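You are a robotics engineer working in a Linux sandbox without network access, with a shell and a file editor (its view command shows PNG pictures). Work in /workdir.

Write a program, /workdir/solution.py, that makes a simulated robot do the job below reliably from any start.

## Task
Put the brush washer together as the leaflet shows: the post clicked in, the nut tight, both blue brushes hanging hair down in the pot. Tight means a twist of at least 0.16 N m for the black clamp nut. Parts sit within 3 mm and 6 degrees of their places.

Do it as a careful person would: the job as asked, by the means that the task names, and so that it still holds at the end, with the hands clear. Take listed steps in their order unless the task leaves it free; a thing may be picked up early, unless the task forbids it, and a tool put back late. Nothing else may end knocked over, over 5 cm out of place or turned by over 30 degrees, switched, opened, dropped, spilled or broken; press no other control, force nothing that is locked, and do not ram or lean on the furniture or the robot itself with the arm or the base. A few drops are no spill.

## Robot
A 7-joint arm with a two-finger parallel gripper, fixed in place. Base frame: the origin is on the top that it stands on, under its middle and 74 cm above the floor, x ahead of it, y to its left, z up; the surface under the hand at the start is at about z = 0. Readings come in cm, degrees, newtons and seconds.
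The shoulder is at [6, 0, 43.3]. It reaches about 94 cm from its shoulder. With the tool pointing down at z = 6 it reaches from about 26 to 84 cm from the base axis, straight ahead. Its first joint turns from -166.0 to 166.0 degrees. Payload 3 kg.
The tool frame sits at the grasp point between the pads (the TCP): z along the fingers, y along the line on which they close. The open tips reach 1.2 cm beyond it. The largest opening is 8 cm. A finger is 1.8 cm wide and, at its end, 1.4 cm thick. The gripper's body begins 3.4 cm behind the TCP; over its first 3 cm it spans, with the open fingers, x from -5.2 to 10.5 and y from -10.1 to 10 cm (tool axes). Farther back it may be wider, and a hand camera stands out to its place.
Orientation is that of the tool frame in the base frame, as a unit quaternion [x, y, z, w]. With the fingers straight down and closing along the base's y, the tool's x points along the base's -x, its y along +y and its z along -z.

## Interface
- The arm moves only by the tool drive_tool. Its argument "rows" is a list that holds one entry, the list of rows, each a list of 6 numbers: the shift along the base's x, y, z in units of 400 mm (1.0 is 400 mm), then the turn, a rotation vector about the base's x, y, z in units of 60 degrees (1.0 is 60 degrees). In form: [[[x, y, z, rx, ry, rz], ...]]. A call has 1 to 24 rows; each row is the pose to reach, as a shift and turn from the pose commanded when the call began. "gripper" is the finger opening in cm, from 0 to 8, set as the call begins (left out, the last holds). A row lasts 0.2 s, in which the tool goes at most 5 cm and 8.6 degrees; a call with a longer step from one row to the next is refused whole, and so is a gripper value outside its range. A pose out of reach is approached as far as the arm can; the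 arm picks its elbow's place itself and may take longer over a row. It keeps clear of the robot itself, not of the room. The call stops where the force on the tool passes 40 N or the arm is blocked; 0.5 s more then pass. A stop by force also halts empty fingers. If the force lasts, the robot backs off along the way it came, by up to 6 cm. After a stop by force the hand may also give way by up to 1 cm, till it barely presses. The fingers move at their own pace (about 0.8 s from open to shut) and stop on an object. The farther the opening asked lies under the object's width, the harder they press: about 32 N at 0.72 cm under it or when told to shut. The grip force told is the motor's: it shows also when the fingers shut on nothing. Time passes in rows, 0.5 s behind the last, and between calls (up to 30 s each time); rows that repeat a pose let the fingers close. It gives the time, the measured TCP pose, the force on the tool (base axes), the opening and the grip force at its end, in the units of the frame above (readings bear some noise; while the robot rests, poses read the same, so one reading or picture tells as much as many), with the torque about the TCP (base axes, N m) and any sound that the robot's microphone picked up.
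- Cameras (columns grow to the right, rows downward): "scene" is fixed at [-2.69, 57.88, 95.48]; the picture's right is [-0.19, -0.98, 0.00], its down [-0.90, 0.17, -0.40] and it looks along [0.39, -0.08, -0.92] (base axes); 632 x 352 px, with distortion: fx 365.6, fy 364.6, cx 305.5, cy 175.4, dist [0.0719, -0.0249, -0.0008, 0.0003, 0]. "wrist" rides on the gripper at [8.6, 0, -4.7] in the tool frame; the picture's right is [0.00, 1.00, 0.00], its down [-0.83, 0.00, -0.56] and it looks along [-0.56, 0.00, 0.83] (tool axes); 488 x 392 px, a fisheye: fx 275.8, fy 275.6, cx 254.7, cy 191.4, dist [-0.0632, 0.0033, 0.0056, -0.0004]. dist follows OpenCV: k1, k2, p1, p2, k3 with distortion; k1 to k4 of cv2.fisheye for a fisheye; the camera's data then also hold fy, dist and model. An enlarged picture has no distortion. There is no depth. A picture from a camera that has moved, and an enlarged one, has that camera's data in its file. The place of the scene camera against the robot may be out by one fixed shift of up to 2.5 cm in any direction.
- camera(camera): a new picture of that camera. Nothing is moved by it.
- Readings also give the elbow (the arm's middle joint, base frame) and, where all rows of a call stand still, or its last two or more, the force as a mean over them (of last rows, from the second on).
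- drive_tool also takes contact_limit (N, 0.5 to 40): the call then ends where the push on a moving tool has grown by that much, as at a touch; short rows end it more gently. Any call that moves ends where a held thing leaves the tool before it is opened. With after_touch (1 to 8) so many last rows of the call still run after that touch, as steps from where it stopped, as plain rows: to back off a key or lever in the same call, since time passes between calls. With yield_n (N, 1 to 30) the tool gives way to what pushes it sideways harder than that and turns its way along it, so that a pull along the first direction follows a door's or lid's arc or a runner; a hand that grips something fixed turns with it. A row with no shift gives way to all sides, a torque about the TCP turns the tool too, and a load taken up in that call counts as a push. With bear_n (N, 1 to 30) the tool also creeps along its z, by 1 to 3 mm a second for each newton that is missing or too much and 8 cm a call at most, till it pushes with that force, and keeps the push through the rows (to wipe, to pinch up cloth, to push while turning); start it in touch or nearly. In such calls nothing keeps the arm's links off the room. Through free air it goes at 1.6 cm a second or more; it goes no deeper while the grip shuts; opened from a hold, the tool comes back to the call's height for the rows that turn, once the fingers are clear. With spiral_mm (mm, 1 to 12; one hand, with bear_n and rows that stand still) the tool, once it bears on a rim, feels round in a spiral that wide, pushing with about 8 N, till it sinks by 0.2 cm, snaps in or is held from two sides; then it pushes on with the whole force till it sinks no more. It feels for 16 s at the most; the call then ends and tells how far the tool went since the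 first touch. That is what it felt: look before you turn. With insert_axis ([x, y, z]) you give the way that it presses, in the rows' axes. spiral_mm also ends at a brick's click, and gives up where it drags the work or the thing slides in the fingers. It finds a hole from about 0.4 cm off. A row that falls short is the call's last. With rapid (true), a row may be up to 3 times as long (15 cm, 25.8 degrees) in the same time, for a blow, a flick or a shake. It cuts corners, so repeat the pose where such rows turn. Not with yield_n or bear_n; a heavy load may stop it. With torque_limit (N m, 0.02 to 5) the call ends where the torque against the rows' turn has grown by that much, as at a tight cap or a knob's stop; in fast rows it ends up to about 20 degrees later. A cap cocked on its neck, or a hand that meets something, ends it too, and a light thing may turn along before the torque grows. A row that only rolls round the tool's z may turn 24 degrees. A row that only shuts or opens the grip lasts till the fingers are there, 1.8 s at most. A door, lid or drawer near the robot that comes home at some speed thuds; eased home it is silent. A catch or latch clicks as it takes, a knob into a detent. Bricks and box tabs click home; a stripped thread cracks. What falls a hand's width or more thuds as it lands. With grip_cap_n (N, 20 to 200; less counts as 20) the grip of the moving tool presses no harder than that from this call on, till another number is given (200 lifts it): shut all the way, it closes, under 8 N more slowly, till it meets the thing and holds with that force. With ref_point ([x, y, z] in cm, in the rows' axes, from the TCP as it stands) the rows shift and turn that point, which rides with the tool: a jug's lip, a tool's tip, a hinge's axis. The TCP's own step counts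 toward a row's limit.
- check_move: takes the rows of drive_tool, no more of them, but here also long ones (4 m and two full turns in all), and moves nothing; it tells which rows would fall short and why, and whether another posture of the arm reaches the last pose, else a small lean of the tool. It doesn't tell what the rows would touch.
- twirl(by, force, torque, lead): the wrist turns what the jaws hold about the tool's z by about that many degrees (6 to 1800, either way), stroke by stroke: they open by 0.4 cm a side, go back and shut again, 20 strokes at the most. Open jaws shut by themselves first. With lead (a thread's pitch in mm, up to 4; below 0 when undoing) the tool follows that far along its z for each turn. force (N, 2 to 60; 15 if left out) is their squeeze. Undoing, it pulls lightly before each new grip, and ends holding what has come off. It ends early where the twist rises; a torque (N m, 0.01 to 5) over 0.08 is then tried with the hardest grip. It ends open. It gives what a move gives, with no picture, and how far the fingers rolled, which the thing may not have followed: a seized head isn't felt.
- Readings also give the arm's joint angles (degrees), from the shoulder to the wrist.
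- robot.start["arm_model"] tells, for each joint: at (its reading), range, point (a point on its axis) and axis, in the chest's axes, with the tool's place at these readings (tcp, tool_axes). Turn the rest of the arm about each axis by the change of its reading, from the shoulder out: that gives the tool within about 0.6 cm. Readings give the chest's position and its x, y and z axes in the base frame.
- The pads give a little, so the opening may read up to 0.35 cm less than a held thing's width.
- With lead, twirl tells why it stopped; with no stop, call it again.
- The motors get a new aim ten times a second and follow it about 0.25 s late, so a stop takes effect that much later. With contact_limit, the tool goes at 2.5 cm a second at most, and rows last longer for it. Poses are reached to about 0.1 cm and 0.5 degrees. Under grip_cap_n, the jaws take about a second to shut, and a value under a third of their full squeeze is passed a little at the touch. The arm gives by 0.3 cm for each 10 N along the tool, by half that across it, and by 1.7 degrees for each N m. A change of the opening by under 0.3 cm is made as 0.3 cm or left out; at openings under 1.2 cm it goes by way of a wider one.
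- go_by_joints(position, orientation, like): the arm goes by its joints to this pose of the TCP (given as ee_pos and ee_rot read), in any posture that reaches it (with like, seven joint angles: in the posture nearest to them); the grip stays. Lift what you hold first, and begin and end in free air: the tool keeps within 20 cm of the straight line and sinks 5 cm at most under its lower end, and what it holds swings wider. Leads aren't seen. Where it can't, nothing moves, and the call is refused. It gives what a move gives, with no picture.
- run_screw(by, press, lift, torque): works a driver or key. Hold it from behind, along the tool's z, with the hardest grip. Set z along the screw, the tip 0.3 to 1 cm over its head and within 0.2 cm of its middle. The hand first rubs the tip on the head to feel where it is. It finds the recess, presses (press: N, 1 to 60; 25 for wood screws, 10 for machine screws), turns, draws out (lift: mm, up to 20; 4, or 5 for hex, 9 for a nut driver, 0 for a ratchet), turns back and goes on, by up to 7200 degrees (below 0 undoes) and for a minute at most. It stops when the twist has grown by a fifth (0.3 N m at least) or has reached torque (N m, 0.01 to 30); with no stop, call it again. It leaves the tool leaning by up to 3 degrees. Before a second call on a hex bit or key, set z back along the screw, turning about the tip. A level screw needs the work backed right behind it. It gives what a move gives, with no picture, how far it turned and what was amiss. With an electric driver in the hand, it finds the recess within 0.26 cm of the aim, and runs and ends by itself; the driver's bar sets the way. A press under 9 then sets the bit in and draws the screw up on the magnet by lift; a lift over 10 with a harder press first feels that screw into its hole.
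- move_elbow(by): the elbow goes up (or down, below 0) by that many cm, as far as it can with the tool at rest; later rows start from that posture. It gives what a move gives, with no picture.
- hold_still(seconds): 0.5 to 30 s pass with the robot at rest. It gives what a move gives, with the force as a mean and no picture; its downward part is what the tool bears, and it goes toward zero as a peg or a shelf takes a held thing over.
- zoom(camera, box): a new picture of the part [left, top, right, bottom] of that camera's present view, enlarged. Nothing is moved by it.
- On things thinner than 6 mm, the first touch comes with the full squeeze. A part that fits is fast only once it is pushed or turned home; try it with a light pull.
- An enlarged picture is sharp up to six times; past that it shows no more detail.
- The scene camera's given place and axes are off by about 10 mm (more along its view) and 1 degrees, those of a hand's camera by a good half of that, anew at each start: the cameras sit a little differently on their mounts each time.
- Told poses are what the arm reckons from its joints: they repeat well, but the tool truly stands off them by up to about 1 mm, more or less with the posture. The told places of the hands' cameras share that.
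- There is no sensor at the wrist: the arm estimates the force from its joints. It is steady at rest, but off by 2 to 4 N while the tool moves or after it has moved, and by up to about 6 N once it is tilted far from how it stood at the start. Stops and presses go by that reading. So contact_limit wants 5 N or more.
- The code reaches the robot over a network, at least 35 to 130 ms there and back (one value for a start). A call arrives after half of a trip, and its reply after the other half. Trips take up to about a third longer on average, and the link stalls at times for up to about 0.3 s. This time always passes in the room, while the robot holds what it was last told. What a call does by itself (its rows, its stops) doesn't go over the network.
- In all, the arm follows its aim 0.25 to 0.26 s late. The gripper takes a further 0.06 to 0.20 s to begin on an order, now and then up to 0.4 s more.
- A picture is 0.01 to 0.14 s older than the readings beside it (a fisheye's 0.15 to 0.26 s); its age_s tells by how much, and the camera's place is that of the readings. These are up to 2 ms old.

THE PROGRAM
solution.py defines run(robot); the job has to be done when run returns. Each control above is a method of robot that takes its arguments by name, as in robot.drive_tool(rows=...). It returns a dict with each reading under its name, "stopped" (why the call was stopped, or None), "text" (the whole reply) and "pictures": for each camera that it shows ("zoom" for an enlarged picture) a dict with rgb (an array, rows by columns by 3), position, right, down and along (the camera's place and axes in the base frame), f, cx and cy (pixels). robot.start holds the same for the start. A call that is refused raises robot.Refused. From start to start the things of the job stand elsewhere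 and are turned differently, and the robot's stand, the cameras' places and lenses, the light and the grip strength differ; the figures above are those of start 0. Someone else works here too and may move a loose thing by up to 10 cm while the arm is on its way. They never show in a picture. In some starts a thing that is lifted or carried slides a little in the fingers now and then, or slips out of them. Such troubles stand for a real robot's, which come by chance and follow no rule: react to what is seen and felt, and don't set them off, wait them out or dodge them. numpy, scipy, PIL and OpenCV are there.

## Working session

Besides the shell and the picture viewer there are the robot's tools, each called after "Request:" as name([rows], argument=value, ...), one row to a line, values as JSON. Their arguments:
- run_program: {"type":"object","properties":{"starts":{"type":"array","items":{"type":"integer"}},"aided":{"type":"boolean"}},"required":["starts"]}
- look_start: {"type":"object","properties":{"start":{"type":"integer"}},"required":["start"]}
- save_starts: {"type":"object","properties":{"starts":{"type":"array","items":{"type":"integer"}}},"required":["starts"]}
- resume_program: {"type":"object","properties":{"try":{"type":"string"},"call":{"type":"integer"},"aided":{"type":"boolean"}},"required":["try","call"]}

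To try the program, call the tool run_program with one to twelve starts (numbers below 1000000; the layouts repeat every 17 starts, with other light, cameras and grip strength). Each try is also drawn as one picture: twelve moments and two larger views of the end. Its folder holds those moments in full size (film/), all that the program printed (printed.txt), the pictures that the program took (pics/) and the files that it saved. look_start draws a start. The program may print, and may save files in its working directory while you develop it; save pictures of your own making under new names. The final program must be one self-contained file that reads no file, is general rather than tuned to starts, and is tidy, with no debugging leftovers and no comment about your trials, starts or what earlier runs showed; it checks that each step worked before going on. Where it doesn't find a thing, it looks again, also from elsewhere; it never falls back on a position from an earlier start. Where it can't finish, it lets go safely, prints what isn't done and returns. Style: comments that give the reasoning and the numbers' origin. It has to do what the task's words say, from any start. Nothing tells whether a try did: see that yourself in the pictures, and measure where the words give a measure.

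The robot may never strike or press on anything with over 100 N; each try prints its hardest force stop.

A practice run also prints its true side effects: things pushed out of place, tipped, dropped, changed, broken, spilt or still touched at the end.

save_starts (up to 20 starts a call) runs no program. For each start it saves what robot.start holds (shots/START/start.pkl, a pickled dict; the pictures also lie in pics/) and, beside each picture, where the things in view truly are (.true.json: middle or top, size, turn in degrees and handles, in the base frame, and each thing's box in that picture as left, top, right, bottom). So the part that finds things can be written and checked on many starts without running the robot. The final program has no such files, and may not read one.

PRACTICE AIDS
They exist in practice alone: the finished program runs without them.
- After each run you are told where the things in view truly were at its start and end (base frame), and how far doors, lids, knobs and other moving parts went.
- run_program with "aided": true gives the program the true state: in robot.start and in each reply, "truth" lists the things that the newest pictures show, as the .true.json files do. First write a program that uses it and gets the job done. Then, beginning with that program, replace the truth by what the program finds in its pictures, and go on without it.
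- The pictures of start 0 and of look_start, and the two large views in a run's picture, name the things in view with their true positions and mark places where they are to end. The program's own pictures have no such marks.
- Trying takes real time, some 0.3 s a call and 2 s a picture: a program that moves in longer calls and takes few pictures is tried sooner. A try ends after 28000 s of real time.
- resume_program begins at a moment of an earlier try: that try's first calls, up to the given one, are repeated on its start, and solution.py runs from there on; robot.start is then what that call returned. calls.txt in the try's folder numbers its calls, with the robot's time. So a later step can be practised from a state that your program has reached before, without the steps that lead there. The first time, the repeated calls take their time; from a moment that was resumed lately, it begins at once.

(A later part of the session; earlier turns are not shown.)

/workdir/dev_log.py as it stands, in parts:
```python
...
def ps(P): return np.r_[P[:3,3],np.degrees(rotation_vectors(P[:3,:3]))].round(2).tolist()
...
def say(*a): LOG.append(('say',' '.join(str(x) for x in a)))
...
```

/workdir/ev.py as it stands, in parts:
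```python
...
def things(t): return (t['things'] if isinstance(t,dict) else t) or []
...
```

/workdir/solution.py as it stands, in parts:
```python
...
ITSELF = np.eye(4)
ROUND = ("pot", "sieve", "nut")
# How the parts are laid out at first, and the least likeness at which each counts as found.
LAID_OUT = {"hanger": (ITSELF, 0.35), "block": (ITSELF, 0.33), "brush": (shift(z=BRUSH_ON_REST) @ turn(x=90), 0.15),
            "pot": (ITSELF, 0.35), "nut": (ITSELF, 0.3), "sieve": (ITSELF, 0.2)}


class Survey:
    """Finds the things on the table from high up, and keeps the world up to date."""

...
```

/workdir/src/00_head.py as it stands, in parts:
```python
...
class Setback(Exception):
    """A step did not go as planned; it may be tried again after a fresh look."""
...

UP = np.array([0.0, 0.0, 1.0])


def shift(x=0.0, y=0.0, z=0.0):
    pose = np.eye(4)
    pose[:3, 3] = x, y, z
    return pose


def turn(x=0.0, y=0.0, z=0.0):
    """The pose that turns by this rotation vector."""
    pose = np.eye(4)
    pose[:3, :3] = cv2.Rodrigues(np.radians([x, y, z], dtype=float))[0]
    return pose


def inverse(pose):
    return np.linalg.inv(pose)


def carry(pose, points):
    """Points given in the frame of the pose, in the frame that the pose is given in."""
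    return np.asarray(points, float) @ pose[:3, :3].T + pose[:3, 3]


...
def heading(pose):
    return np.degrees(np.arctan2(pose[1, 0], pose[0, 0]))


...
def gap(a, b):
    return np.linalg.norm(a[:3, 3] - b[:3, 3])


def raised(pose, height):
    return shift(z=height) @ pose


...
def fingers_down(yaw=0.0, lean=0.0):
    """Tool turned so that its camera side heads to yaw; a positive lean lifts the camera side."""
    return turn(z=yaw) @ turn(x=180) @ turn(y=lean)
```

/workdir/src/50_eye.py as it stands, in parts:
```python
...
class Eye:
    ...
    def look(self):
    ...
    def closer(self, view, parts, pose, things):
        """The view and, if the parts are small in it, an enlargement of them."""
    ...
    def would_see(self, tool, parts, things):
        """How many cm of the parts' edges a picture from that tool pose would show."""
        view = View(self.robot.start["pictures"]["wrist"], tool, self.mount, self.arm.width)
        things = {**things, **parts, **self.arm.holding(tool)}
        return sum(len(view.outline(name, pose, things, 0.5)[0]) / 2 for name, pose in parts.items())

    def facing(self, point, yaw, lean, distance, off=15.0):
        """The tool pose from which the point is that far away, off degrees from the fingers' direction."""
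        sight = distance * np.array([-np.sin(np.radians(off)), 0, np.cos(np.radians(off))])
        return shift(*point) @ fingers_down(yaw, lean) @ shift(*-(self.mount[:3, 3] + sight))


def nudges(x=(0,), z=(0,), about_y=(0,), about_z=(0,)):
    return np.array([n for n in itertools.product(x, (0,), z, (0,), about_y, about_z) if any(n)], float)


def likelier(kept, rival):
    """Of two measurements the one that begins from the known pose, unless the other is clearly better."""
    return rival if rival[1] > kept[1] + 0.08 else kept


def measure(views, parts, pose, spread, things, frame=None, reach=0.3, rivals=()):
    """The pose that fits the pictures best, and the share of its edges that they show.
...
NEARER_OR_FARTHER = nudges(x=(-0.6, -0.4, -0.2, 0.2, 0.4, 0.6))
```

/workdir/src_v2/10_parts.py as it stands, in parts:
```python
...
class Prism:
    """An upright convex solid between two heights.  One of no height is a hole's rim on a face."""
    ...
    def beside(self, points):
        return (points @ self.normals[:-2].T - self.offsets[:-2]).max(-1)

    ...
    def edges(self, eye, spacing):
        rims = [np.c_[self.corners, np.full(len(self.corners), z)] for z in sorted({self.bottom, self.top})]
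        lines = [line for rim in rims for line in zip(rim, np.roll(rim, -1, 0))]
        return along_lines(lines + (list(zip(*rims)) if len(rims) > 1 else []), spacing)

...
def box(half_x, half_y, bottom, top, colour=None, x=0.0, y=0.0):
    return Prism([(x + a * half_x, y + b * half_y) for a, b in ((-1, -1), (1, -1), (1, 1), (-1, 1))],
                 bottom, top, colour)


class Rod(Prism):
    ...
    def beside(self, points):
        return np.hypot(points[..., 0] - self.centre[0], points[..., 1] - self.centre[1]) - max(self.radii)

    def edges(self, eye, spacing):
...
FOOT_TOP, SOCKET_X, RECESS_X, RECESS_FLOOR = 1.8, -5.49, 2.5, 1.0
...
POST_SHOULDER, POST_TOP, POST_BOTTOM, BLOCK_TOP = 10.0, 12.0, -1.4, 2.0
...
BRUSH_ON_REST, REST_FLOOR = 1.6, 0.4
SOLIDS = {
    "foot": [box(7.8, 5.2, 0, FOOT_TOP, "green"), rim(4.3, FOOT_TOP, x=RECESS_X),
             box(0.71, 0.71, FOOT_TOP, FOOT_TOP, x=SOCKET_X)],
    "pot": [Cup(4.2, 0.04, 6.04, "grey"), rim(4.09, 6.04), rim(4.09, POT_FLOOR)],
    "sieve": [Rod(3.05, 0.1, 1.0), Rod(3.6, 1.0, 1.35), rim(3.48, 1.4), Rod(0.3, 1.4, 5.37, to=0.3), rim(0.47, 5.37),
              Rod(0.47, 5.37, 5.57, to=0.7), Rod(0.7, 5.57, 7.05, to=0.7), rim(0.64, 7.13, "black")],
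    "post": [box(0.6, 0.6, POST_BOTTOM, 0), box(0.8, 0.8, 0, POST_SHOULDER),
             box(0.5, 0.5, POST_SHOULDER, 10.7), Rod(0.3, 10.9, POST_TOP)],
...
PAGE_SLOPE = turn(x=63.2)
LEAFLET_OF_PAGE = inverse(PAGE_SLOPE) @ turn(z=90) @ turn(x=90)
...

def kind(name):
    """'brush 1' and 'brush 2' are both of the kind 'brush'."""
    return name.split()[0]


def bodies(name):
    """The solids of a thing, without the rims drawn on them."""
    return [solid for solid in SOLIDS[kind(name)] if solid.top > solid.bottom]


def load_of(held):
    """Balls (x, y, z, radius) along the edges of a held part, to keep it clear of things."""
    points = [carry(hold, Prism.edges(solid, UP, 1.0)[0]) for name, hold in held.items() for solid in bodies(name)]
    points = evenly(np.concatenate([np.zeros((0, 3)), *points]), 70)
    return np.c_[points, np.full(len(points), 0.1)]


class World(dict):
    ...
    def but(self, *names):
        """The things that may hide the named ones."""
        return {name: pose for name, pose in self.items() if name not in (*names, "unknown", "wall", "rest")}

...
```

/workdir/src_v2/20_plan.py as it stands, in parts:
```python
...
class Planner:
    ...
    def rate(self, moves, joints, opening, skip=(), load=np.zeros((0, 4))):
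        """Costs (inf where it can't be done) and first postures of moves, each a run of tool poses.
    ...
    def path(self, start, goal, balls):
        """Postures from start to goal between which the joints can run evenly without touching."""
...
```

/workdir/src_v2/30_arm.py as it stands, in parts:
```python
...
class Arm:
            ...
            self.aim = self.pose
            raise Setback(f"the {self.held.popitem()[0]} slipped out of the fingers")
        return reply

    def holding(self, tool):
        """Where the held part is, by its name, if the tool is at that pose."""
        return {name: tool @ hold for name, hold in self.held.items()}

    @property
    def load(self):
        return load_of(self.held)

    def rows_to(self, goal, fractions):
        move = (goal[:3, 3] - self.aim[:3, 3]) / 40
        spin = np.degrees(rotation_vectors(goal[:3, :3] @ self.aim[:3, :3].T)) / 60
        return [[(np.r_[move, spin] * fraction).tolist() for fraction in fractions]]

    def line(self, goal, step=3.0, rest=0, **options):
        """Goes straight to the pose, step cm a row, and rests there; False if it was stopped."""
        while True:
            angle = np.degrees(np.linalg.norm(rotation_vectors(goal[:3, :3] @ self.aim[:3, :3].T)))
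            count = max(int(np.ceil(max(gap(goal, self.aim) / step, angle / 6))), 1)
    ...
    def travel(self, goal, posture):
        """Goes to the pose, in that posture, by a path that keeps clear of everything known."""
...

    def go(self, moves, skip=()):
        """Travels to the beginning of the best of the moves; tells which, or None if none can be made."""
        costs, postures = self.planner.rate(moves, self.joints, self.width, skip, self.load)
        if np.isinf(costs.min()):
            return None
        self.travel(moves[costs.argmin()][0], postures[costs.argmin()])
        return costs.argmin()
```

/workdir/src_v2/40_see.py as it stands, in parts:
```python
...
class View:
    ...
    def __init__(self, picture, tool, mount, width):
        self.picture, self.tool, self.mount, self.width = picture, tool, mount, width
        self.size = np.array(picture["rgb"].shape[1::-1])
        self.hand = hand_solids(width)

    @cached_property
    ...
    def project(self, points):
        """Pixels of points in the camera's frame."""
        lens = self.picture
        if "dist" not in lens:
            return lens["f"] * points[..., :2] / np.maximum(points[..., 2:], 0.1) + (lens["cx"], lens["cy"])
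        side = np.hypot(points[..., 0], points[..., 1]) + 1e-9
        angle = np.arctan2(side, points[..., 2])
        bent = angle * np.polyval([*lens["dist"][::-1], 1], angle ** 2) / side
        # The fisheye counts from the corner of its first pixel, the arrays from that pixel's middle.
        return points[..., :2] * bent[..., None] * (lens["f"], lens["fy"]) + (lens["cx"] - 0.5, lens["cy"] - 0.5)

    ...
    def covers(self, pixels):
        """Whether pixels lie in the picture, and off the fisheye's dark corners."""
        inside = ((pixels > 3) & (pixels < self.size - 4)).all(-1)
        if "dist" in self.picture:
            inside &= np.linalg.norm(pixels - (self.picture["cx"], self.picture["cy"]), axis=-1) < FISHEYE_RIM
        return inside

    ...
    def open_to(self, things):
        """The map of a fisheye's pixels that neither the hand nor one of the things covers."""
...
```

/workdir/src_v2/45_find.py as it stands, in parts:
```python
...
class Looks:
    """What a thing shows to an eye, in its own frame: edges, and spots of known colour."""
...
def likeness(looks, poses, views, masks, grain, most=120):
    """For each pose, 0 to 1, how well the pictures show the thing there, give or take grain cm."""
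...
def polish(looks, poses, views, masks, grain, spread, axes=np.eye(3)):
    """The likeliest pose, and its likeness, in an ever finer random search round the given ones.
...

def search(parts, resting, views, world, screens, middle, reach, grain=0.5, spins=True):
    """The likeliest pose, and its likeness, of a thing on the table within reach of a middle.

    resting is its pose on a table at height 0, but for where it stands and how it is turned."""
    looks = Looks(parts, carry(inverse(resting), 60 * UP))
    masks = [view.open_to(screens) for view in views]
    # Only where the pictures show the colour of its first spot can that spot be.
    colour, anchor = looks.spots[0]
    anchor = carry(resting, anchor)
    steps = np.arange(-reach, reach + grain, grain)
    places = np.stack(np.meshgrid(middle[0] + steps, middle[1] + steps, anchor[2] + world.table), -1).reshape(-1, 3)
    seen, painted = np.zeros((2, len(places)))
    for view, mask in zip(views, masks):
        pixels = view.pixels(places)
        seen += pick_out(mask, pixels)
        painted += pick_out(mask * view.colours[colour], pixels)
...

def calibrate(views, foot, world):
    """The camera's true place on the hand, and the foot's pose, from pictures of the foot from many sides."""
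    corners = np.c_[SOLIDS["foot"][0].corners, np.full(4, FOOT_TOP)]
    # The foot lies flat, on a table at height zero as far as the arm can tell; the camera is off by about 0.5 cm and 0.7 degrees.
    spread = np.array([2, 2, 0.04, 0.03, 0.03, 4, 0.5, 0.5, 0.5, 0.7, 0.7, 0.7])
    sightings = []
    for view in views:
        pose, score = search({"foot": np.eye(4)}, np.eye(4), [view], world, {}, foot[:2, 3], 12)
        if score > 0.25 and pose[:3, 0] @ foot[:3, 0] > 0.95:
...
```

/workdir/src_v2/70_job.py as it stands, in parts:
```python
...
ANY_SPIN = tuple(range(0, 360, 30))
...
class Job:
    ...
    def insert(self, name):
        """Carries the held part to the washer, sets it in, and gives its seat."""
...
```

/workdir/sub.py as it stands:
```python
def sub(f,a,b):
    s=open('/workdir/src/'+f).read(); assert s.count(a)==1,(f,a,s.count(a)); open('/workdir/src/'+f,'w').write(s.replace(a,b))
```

View /workdir/start0/pics/000_scene.png

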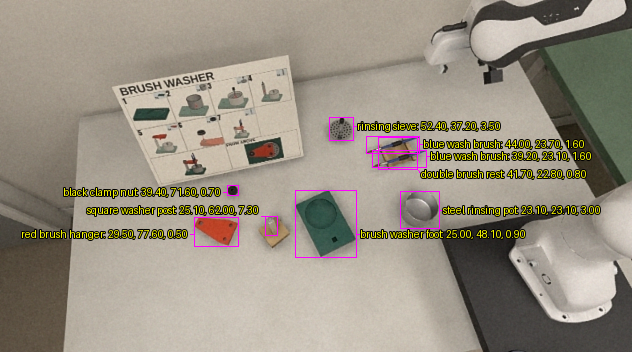

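```bash
cd /workdir; ls runs | tail -30; ls runs/017_start101; cat ev.py; cat tmp/t19.py; cat tmp/t20.py; cat vv.py vm.py; python - <<'E'
import json
print(json.dumps(json.load(open('/workdir/shots/0/pics/000_scene.true.json')) if False else 0))
E
ls shots/0 shots/0/pics
```

```text
010_start1
011_start1
012_start1
013_start1
014_start1
015_start1
015_start2
015_start3
015_start4
015_start6
015_start7
016_start16
016_start2
016_start29
016_start3
016_start6
016_start7
017_start100
017_start101
017_start102
017_start103
017_start104
017_start105
017_start106
017_start107
017_start108
017_start109
017_start110
017_start111
018_start101
calls.txt
film
film.png
log.pkl
pics
printed.txt
solution.py
# ev.py RUN [keys]: says with the true error of the held part (tool frame) and of the foot
import sys; sys.path.insert(0,'.')
from dev_v import *
NAME={'pot':'rinsing pot','sieve':'sieve','post':'post','hanger':'hanger','nut':'nut','brush':'wash brush','foot':'washer foot','block':'block'}
MID={'pot':(0,0,3),'sieve':(0,0,3.5),'post':(0,0,5.3),'hanger':(4.05,0,.5),'nut':(0,0,.65),'brush':(0,0,0),'foot':(0,0,.9),'block':(0,0,1)}
def things(t): return (t['things'] if isinstance(t,dict) else t) or []
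def true_of(t,name,est):
    c=[x for x in things(t) if NAME[kind(name)] in x['name']]
    return min(c,key=lambda x:np.linalg.norm(np.array(x['centre'])-est)) if c else None
def tool(o):
    P=shift(*o['ee_pos']); P[:3,:3]=Rotation.from_quat(o['ee_rot']).as_matrix(); return P
def f(a): return '('+' '.join('%.2f'%x for x in a)+')'
def walk(d):
    T=dict(d['truth']); S={n:(w,h) for n,w,h in d['state']}; P=None; n=0; v=-1
    for e in d['log']:
        if e[0]=='view': v=e[1]
        if e[0]=='call':
            n=e[1]
            if 'ee_pos' in e[4]: P=tool(e[4])
        yield e,n,v,P,T.get(n),S.get(n+1,S.get(n,({},{})))
if __name__=='__main__':
  for r in sorted(glob.glob('/workdir/runs/'+sys.argv[1])):
    d=pickle.load(open(r+'/log.pkl','rb')); print('#',r.split('/')[-1],'table %.2f'%d['table']); keys=sys.argv[2:]; lo,hi=0,1e9
    if keys and keys[0][0].isdigit(): lo,hi=map(int,keys.pop(0).split('-'))
    for e,n,v,P,t,(w,h) in walk(d):
        if e[0]=='say' and lo<=n<=hi and (not keys or any(e[1].startswith(k) for k in keys)):
            o=''
            for name,hold in h.items():
                est=carry(P@hold,MID[kind(name)]); x=true_of(t,name,est)
                if x: o+=' H'+f(P[:3,:3].T@(est-x['centre']))+' t%d'%x['tilt']
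            if 'foot' in w and e[1][:4] in('foot','lowe'):
                x=true_of(t,'foot',0)
                if x: o+=' F'+f(np.r_[(w['foot'][:3,3]-x['centre'])[:2],(heading(w['foot'])-x['yaw']+90)%180-90])
            print(n,f'v{v}',re.sub(r'(?<=\d),','',e[1][:150]) if (re:=__import__('re')) else '',o)
import sys; sys.path.insert(0,'.')
from ev import *
K=sys.argv[2]
for r in sorted(glob.glob('runs/'+sys.argv[1])):
    d=pickle.load(open(r+'/log.pkl','rb')); cur=''; o=[]
    for e,n,v,P,t,(w,h) in walk(d):
        if e[0]!='say': continue
        s=e[1].split()
        if s[0]=='==': cur=s[1]
        if cur!=K: continue
        if s[0] in('lower','spiral') and h:
            name,hold=list(h.items())[0]; est=carry(P@hold,MID[K]); x=true_of(t,name,est); ft=true_of(t,'foot',0); po=true_of(t,'post',0)
            q=''
            if x and ft:
                if K=='nut' and po: q=f(np.array(x['centre'])-po['centre'])
                elif K=='brush':
                    hg=true_of(t,'hanger',0)
                    if hg:
                        H=shift(*hg['centre'])@turn(z=hg['yaw'])@shift(-4.05); c=carry(inverse(H),x['centre']); c[0]-=8; c[1]-=2*np.sign(c[1]); q=f(P[:3,:3].T@H[:3,:3]@(c*(1,1,0)))+'t%d'%x['tilt']
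                else: q=f((np.array(x['centre'])-carry(shift(*ft['centre'][:2],0)@turn(z=ft['yaw'])@SEAT[K],MID[K])))+'t%d'%x['tilt']
                q+=' F%s'%f(np.r_[ft['centre'][:2],ft['yaw']])[1:-1].replace('0 ',' ') if s[0]=='spiral' or not o else ''
            o.append((s[0][0]+s[1][0]+s[2] if s[0]=='lower' else 'SP')+' '+q)
    print(r[-8:],' | '.join(o))
import sys; sys.path.insert(0,'.')
from ev import *
d=load(sys.argv[1]); last=None
for e,n,v,P,t,_ in walk(d):
    if e[0]=='call' and int(sys.argv[3])<=n<=int(sys.argv[4]):
        s=[(x['centre'],x['tilt']) for x in things(t) if sys.argv[2] in x['name']] if t else []
        o=e[4]
        if e[2] in('camera','zoom','hold_still') and s==last: continue
        print(n,f'v{v}',e[2][:8],o.get('ee_pos'),o.get('stopped') or '',o.get('heard',''),s if s!=last else ''); last=s
# vv.py RUN view-ids... : draws the last measured outlines on those views
import sys; sys.path.insert(0,'.')
from dev_v import *
R=Run(sys.argv[1]); ims=[]; k=float(sys.argv[2]); cols=int(sys.argv[3])
for a in sys.argv[4:]:
    i=int(a.rstrip('r')); v=R.V[i]; im=cv2.resize(v.picture['rgb'],None,fx=k*488/v.size[0],fy=k*488/v.size[0],interpolation=cv2.INTER_CUBIC)
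    if not a.endswith('r'):
      for e in R.log:
        if e[0]=='measure' and i in e[1]:
            im=draw(v,{n:e[8][0]@at for n,at in e[2].items()},e[5],k*488/v.size[0],im=im,col=(255,0,255) if 'foot' not in e[2] else (255,255,0))
    cv2.putText(im,str(i),(5,20),0,.6,(255,0,255),2); ims.append(im[:int(k*488)])
sheet(ims,'tmp/a.png',cols)
# vm.py RUN scale cols ids : draws each measure made on those views in its own colour
import sys; sys.path.insert(0,'.')
from dev_v import *
R=Run(sys.argv[1]); ims=[]; k=float(sys.argv[2]); cols=int(sys.argv[3])
for a in sys.argv[4:]:
    i=int(a); v=R.V[i]; s=k*488/v.size[0]; im=cv2.resize(v.picture['rgb'],None,fx=s,fy=s,interpolation=cv2.INTER_CUBIC); j=0
    for e in R.log:
        if e[0]=='measure' and i in e[1] and 'foot' not in e[2]:
            c=[(255,0,255),(0,255,0),(255,255,0)][j%3]; j+=1
            im=draw(v,{n:e[8][0]@at for n,at in e[2].items()},e[5],s,im=im,col=c); cv2.putText(im,'%.2f'%e[8][1],(5,20+20*j),0,.6,c,2)
    cv2.putText(im,str(i),(5,20),0,.6,(255,0,255),2); ims.append(im[:int(k*488)])
sheet(ims,'tmp/a.png',cols)
0
shots/0:
pics
start.pkl

shots/0/pics:
000_scene.json
000_scene.png
000_scene.true.json
000_wrist.json
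000_wrist.png
000_wrist.true.json
```

```bash
cd /workdir; cat runs/017_start100/printed.txt | head -30; python - <<'E'
import sys; sys.path.insert(0,'.')
from ev import *
d=load('017_start100')
n,t=d['truth'][-1]
print(n)
for x in things(t): print(x)
print(len(d['log']), [e for e in d['log'] if e[0]=='call'][-3][4])
E
tail -5 runs/017_start100/calls.txt
```

```text
Setback: the washer is not where it was.
7 mounted
380
{'name': 'brush washer foot', 'centre': [48.8, 16.3, 0.9], 'size': [15.6, 10.4, 1.8], 'yaw': 100.0, 'tilt': 0, 'foot_top_z': [0.0, 1.8]}
{'name': 'steel rinsing pot', 'centre': [48.3, 18.7, 4.0], 'size': [8.4, 8.4, 6.0], 'yaw': 62.0, 'tilt': 0, 'foot_top_z': [1.0, 7.0]}
{'name': 'rinsing sieve', 'centre': [48.3, 18.7, 4.9], 'size': [7.2, 7.2, 7.0], 'yaw': -8.0, 'tilt': 0, 'foot_top_z': [1.4, 8.4]}
{'name': 'red brush hanger', 'centre': [49.1, 14.8, 12.3], 'size': [10.7, 6.4, 1.0], 'yaw': 99.0, 'tilt': 0, 'foot_top_z': [11.8, 12.8]}
{'name': 'blue wash brush', 'centre': [46.5, 18.4, 12.8], 'size': [1.4, 1.4, 16.8], 'yaw': -6.0, 'tilt': 0, 'foot_top_z': [4.4, 21.2]}
{'name': 'blue wash brush', 'centre': [50.6, 19.1, 12.8], 'size': [1.4, 1.4, 16.8], 'yaw': -145.0, 'tilt': 0, 'foot_top_z': [4.4, 21.2]}
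{'name': 'square washer post', 'centre': [49.7, 10.9, 7.1], 'size': [1.6, 1.6, 13.4], 'yaw': 10.0, 'tilt': 0, 'foot_top_z': [0.4, 13.9]}
{'name': 'black clamp nut', 'centre': [49.7, 10.9, 13.5], 'size': [2.8, 2.8, 1.3], 'yaw': -104.0, 'tilt': 0, 'foot_top_z': [12.8, 14.1]}
{'name': 'small peg block', 'centre': [35.9, 12.6, 1.0], 'size': [6.0, 6.0, 2.0], 'yaw': 17.0, 'tilt': 0, 'foot_top_z': [0.0, 2.0]}
{'name': 'leaflet', 'centre': [14.9, 34.7, 13.3], 'size': [42.0, 19.3, 26.5], 'yaw': 13.0, 'tilt': 0, 'foot_top_z': [0.0, 26.5]}
{'name': 'double brush rest', 'centre': [74.4, 25.4, 0.8], 'size': [8.6, 7.8, 1.6], 'yaw': 0.0, 'tilt': 0, 'foot_top_z': [0.0, 1.6]}
1239 {'stopped': None, 'text': 'taken', 'taken': ''}
376 600.9 s drive_tool
377 602.0 s hold_still
378 602.0 s camera
379 602.2 s zoom
380 602.5 s zoom
```

View /workdir/runs/017_start100/film.png

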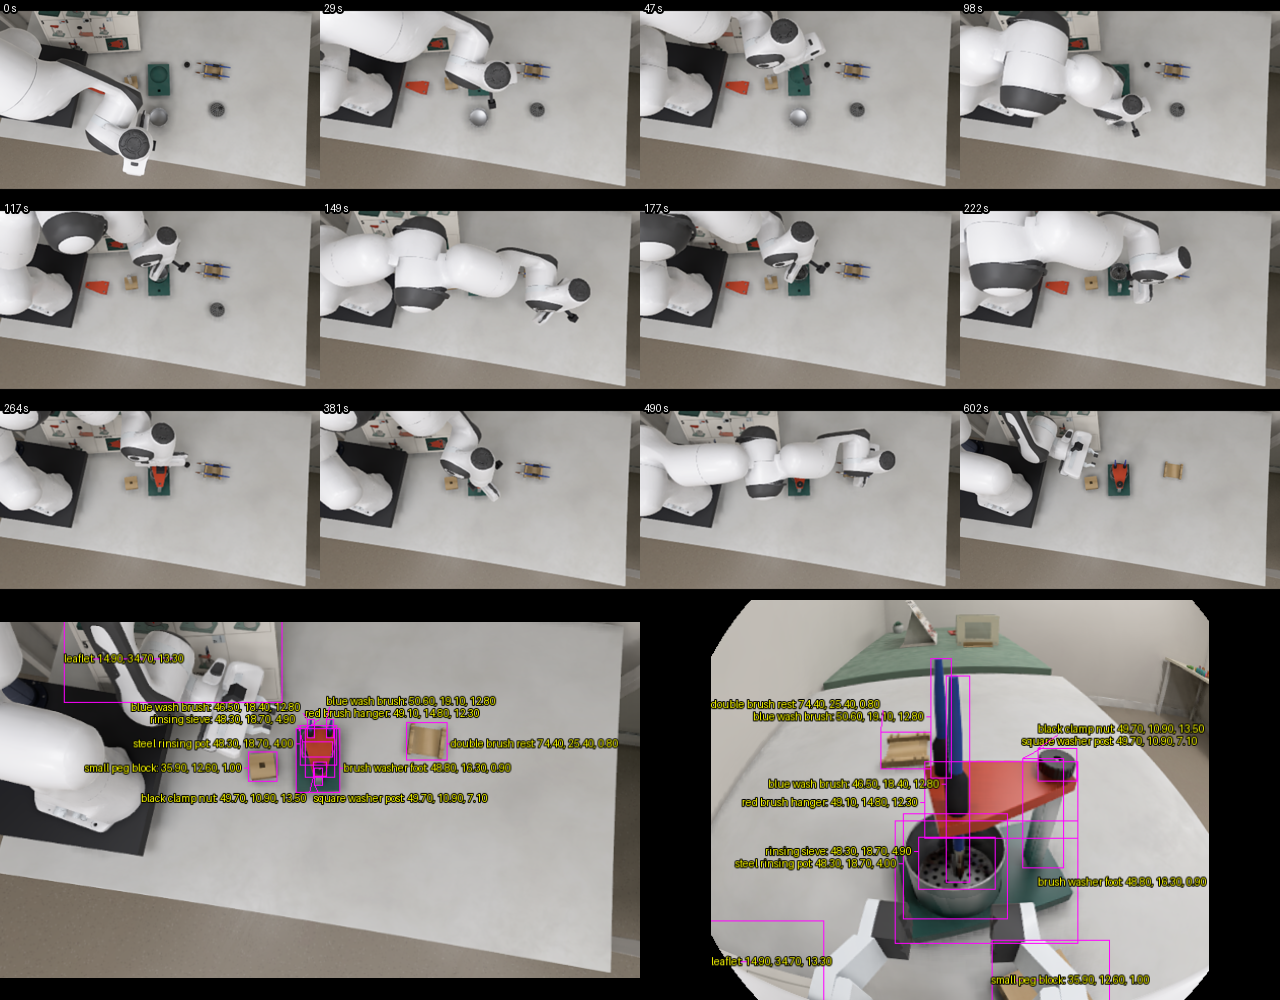

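```bash
cd /workdir; cp -r src src_v3; cat > src/60_survey.py <<'E'
# ---------------------------------------------------------------- the survey

# The least likeness at which a thing counts as found from high up; the plainest things come first.
LIKENESS = {"hanger": 0.35, "block": 0.33, "brush 1": 0.15, "brush 2": 0.15, "pot": 0.35, "nut": 0.3, "sieve": 0.2}
# A thing shows about 0.7 of its edges where it is, 0.4 a few mm off, and 0.1 where it is absent.
SURE, LIKELY, DOUBTFUL = 0.7, 0.55, 0.33
# How far a pose is expected to be off: of a thing that rests on something level, and of any other.
LEVEL, ASKEW = (0.2, 0.2, 0.04, 0.1, 0.1, 2), (0.2, 0.2, 0.2, 3, 3, 3)
IN_SIGHT = 20.0                          # so many cm of the washer's edges tell its place to about 1 mm


class Survey:
    """Finds the things on the table, and keeps the world up to date."""

    def __init__(self, arm, eye, world):
        self.arm, self.eye, self.world = arm, eye, world
        self.shoulder = arm.planner.shoulder
        self.mounted = {"foot": ITSELF}  # the assembled parts' poses in the foot's frame
        self.ground = []                 # points that are known to lie on the table

    # ---- from high up

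    def azimuth(self, pose):
        x, y, _ = pose[:3, 3] - self.shoulder
        return np.degrees(np.arctan2(y, x))

    def overlook(self, azimuth, *offsets):
        """Views from high up and near the robot, in those of the directions that the arm can turn to."""
        stations = [shift(*self.shoulder[:2], 50) @ turn(z=azimuth + offset) @ shift(34) @ fingers_down(180, 15)
                    for offset in offsets]
        return [self.eye.look() for station in stations if self.arm.go([station]) is not None]

    def begin(self):
        """Finds the foot, the leaflet and the wall, calibrates the camera, and then finds the parts."""
        arm, world = self.arm, self.world
        world["unknown"] = ITSELF
        if not arm.line(raised(arm.aim, max(45 - arm.aim[2, 3], 0))):
            raise Setback("the hand was stopped on its way up")
        views, ahead = [], self.azimuth(arm.pose)
        for offset in (0, 45, -45, 90, -90, 135, -135):
            views += self.overlook(ahead, offset)
            foot = self.find_foot(views, (0, 0), 100)
            if foot is not None:
                break
        else:
            raise Setback("the foot was not found")
        ahead = self.azimuth(foot)
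        views += self.overlook(ahead, 30, -30, 0)
        foot = self.find_foot(views, (0, 0), 100)
        if foot is None:
            raise Setback("the foot was not found again")
        self.set_foot(foot)
        for offset in (60, -60, 90, -90):
            if self.find_leaflet(views):
                break
            views += self.overlook(ahead, offset)

        top = carry(foot, FOOT_TOP * UP)
        for yaw, lean, distance in ((180, 0, 23), (270, -15, 24), (90, 0, 27), (0, 15, 25), (180, -20, 26)):
            stations = [self.eye.facing(top, ahead + yaw + more, lean, distance + back, max(15, lean + 10))
                        for more in (0, -20, 20, -40) for back in (0, 5)]
            if arm.go(stations) is not None:
                views.append(self.eye.look())
        mount, foot, share = calibrate(views, foot, world)
        say("calibrate", round(share, 2))
        if share < SURE:
            raise Setback("the camera could not be calibrated on the foot")
        self.eye.mount[:], world.table = mount, foot[2, 3]
        self.set_foot(foot)
        self.find_leaflet(views)
        self.find_parts(views)
        self.ground = [np.r_[pose[:2, 3], world.table] for pose in world.but("robot", "leaflet").values()]

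    def find_foot(self, views, middle, reach):
        screens = {name: self.world[name] for name in ("robot", "leaflet") if name in self.world}
        foot, score = search(self.mounted, ITSELF, views, self.world, screens | self.arm.carried, middle, reach, 1.0)
        return foot if score > 0.3 else None

    def find_leaflet(self, views):
        page, score = search({"page": ITSELF}, PAGE_SLOPE, views, self.world, {}, (0, 0), 130, 1.0)
        if score < 0.2:
            return False
        self.world["leaflet"] = page @ LEAFLET_OF_PAGE
        # The wall stands a hand's width behind the leaflet and meets the table in a dark line.
        stand = page @ inverse(PAGE_SLOPE)
        masks = [view.open_to(self.world.but()) for view in views]
        wall, score = polish(Looks({"skirting": ITSELF}, 60 * UP), [stand @ shift(y=31)], views, masks, 1.5,
                             np.array([0, 6, 0, 0, 0, 8]), stand[:3, :3])
        self.world["wall"] = wall if score > 0.25 else stand @ shift(y=24)
        return True

    def find_parts(self, views):
        """Finds the parts that still lie as they were laid out; for missing ones it looks from further sides."""
        world = self.world
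        loose = [name for name in LIKENESS if name not in self.mounted]
        in_block = "post" not in self.mounted
        for offsets in ((15, -15), (50, -50), ()):
            for name in loose + ["post"] * in_block:
                world.pop(name, None)
            # Each thing found hides its pixels from the searches that follow.
            for name in loose:
                resting = ON_REST if kind(name) == "brush" else ITSELF
                pose, score = search({name: ITSELF}, resting, views, world, world.but(), world["foot"][:2, 3], 60)
                if score > LIKENESS[name]:
                    world[name] = pose
                    if name == "block" and in_block:
                        world["post"] = raised(pose, BLOCK_TOP)
            if all(name in world for name in loose):
                break
            views = views + self.overlook(self.azimuth(world["foot"]), *offsets)
        if "rest" not in world and "brush 1" in world and "brush 2" in world:
            middle = (world["brush 1"] + world["brush 2"])[:3] @ (0, 0, 0.3, 0.5)
            world["rest"] = shift(*middle[:2], world.table) @ turn(z=heading(world["brush 1"]))
        world.pop("unknown", None)

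    # ---- the washer, which is light and shifts when it is touched

    def washer_at(self, foot):
        return {name: foot @ at for name, at in self.mounted.items()}

    def set_foot(self, foot):
        self.world.update(self.washer_at(foot))

    def on_washer(self, pose):
        return bool(SOLIDS["foot"][0].beside(carry(inverse(self.world["foot"]), pose[:3, 3])) < 0)

    def landmarks(self):
        """What the washer is measured by: the foot, and the hanger once that is clamped to it."""
        return {name: self.mounted[name] for name in ("foot", "hanger")[:1 + ("nut" in self.mounted)]}

    def washer_in_sight(self, tool):
        return self.eye.would_see(tool, {name: self.world[name] for name in self.landmarks()}, self.world.but())

    def track(self, views):
        """Measures the washer anew; False if the pictures don't show it."""
        world, parts = self.world, self.landmarks()

        def measured(foot):
            things = world.but() | self.washer_at(foot) | self.arm.carried
            # Its edges lie a little differently in each light, which a small freedom in height takes up.
            return measure(views, parts, foot, (0.15, 0.15, 0.05, 1e-3, 1e-3, 0.7),
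                           {name: pose for name, pose in things.items() if name not in parts},
                           reach=0.5, rivals=nudges(x=(-0.3, 0, 0.3), about_z=(-3, 0, 3)))

        foot, share = measured(world["foot"])
        if share < LIKELY and (elsewhere := self.find_foot(views, world["foot"][:2, 3], 20)) is not None:
            foot, share = likelier((foot, share), measured(elsewhere))
        say("foot", round(share, 2), ps(inverse(world["foot"]) @ foot))
        # A small shift is believed only if it is well borne out.
        if share > (LIKELY if gap(foot, world["foot"]) < 1 else (LIKELY + DOUBTFUL) / 2):
            self.set_foot(shift(*foot[:2, 3], world.table) @ turn(z=heading(foot)))
        return share > DOUBTFUL

    # ---- single parts, from near by

    def follow(self, parts, expected, views):
        """Measures things where they are expected or, if they don't show well there, where they were moved to."""
        others = self.world.but(*parts)

        def measured(pose):
            return measure(views, parts, pose, LEVEL, others, rivals=NEARER_OR_FARTHER)

        kept = measured(expected)
        if kept[1] > SURE:
            return kept
        resting = shift(*-expected[:2, 3], -self.world.table) @ expected
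        found, _ = search(parts, resting, views, self.world, others, expected[:2, 3], 14)
        return kept if found is None else likelier(kept, measured(found))

    def walk_round(self, name):
        """Pictures of a part from three sides, if possible slanting by 35 degrees, which tells heights well."""
        pose, yaws, views = self.world[name], ANY_SPIN, []
        middle = carry(pose, load_of({name: ITSELF})[:, :3]).mean(0)
        for _ in range(3):
            ways = list(itertools.product(yaws, (-20, 0), (24, 30)))
            choice = self.arm.go([self.eye.facing(middle, *way) for way in ways],
                                 [0.2 * lean + 0.1 * distance for _, lean, distance in ways])
            if choice is None:
                break
            views += self.eye.closer(self.eye.look(), {name: ITSELF}, pose, self.world.but(name))
            yaws = [yaw for yaw in yaws if np.cos(np.radians(yaw - ways[choice][0])) < 0.1]
        return views

    def lying_about(self, name, views, middle, reach):
        """For each way the part can lie, on the table or the foot, its likeliest pose there and its likeness."""
        found = [search({name: ITSELF}, raised(resting, height), views, self.world, self.world.but(name, *LOW),
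                        middle, reach) for resting in rests(name) for height in (0, FOOT_TOP)]
        return sorted((each for each in found if each[0] is not None), key=lambda each: -each[1])

    def examine(self, name, guess):
        """Measures a part from all round the place where it is thought to be; False if it isn't about."""
        world, parts = self.world, {name: ITSELF}
        world[name], before = guess, world["foot"]
        views = self.walk_round(name)
        if views and self.on_washer(guess) and self.track(views):
            guess = world["foot"] @ inverse(before) @ guess
        others = world.but(name)

        def fits():
            yield measure(views, parts, guess, LEVEL, others, rivals=nudges(x=(-0.4, 0, 0.4), y=(-0.4, 0, 0.4)))
            yield measure(views, parts, guess, ASKEW, others, rivals=nudges(z=(0.35, 0.7)))
            for pose in [guess] + [pose for pose, _ in self.lying_about(name, views, guess[:2, 3], 10)[:3]]:
                yield measure(views, parts, pose, LEVEL, others)
                yield measure(views, parts, tumble(parts, pose, views, world.but(name, *LOW)), ASKEW, others)

        pose, share = guess, 0.0
        for rival in fits() if views else ():
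            say("try", name, round(rival[1], 2), ps(inverse(guess) @ rival[0]))
            pose, share = likelier((pose, share), rival)
            if share > SURE:
                break
        say("examine", name, round(share, 2), ps(inverse(guess) @ pose))
        world[name] = pose
        if share < DOUBTFUL:
            del world[name]
        return name in world

    def locate(self, name, last, seat):
        """Looks the table over anew, and then closely at each place where the part may have ended up."""
        world = self.world
        near_seat = gap(last, world["foot"] @ seat) < 15
        views = self.overlook(self.azimuth(world["foot"]), 30, -30, 0)
        if not views or not self.track(views):
            raise Setback("the washer was not found again")
        self.find_parts(views)
        guesses = [world["foot"] @ seat] * near_seat + ([world[name]] if name in world else [])
        guesses += [pose for pose, _ in self.lying_about(name, views, last[:2, 3], 25)]
        for i, guess in enumerate(guesses):
            if all(gap(guess, earlier) > 3 for earlier in guesses[:i]) and self.examine(name, guess):
                return
        raise Setback(f"the {name} was not found")

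E
python - <<'E'
import sys; sys.path.insert(0,'/workdir')
from sub import sub
sub('00_head.py','UP = np.array([0.0, 0.0, 1.0])\n','UP = np.array([0.0, 0.0, 1.0])\nITSELF = np.eye(4)\nANY_SPIN = tuple(range(0, 360, 30))\n')
sub('10_parts.py','''box(0.8, 0.8, 0, POST_SHOULDER),''','''box(0.8, 0.8, 0, POST_SHOULDER, "grey"),''')
sub('10_parts.py','''def kind(name):''','''ROUND = ("pot", "sieve", "nut")
LOW = ("foot", "block")                  # a fallen part may come to lie on these
ON_REST = shift(z=BRUSH_ON_REST) @ turn(x=90)
# The tilts at which each part can lie on the table, the handiest first.
TILTS = {"pot": (0, 90), "sieve": (0, 117), "post": (90,), "hanger": (0,), "nut": (0, 90, 180), "brush": (90,)}


def kind(name):''')
sub('10_parts.py','''def load_of(held):''','''def rests(name):
    """The poses in which a part can lie on a table at height zero."""
    points = np.concatenate([Prism.edges(solid, UP, 0.1)[0] for solid in bodies(name)])
    return [raised(turn(x=angle), -carry(turn(x=angle), points)[:, 2].min()) for angle in TILTS[kind(name)]]


def load_of(held):''')
sub('30_arm.py','''    @property
    def load(self):''','''    @property
    def carried(self):
        return self.holding(self.pose)

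    @property
    def load(self):''')
sub('30_arm.py','''    def go(self, moves, skip=()):
        """Travels to the beginning of the best of the moves; tells which, or None if none can be made."""
        costs, postures = self.planner.rate(moves, self.joints, self.width, skip, self.load)
        if np.isinf(costs.min()):
            return None
        self.travel(moves[costs.argmin()][0], postures[costs.argmin()])
        return costs.argmin()
''','''    def go(self, stations, drawbacks=0.0):
        """Travels to the best of the poses; tells which, or None if none can be reached."""
        if not len(stations):
            return None
        costs, postures = self.planner.rate([[pose] for pose in stations], self.joints, self.width, load=self.load)
        best = (costs + drawbacks).argmin()
        if np.isinf(costs[best]):
            return None
        self.travel(stations[best], postures[best])
        return best
''')
sub('40_see.py','''        self.size = np.array(picture["rgb"].shape[1::-1])
''','''        self.size = np.array(picture["rgb"].shape[1::-1])
        self.fisheye = "dist" in picture     # an enlargement has no distortion
''')
sub('40_see.py','if "dist" not in lens:','if not self.fisheye:')
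sub('40_see.py','if "dist" in self.picture:','if self.fisheye:')
sub('45_find.py','middle, reach, grain=0.5, spins=True):','middle, reach, grain=0.5):')
sub('45_find.py','''    looks = Looks(parts, carry(inverse(resting), 60 * UP))
    masks''','''    looks = Looks(parts, carry(inverse(resting), 60 * UP))
    spins = not set(parts) <= set(ROUND) or abs(resting[2, 2]) < 0.99
    views = [view for view in views if view.fisheye]
    masks''')
sub('45_find.py','''def calibrate(views''','''def tumble(parts, pose, views, screens):
    """The likeliest pose near a level one, for a thing that may lean on something."""
    views = [view for view in views if view.fisheye]
    looks, masks = Looks(parts, carry(inverse(pose), pose[:3, 3] + 60 * UP)), [view.open_to(screens) for view in views]
    for grain in (1.0, 0.5):
        pose, _ = polish(looks, [pose], views, masks, grain, np.array([1, 1, 1, 13, 13, 13]) * grain)
    return pose


def calibrate(views''')
sub('50_eye.py','''def nudges(x=(0,), z=(0,), about_y=(0,), about_z=(0,)):
    return np.array([n for n in itertools.product(x, (0,), z, (0,), about_y, about_z) if any(n)], float)''','''def nudges(x=(0,), y=(0,), z=(0,), about_y=(0,), about_z=(0,)):
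    """All changes of pose that combine these shifts and turns."""
    return np.array([n for n in itertools.product(x, y, z, (0,), about_y, about_z) if any(n)], float)''')
E
```

```text
(no output)
```

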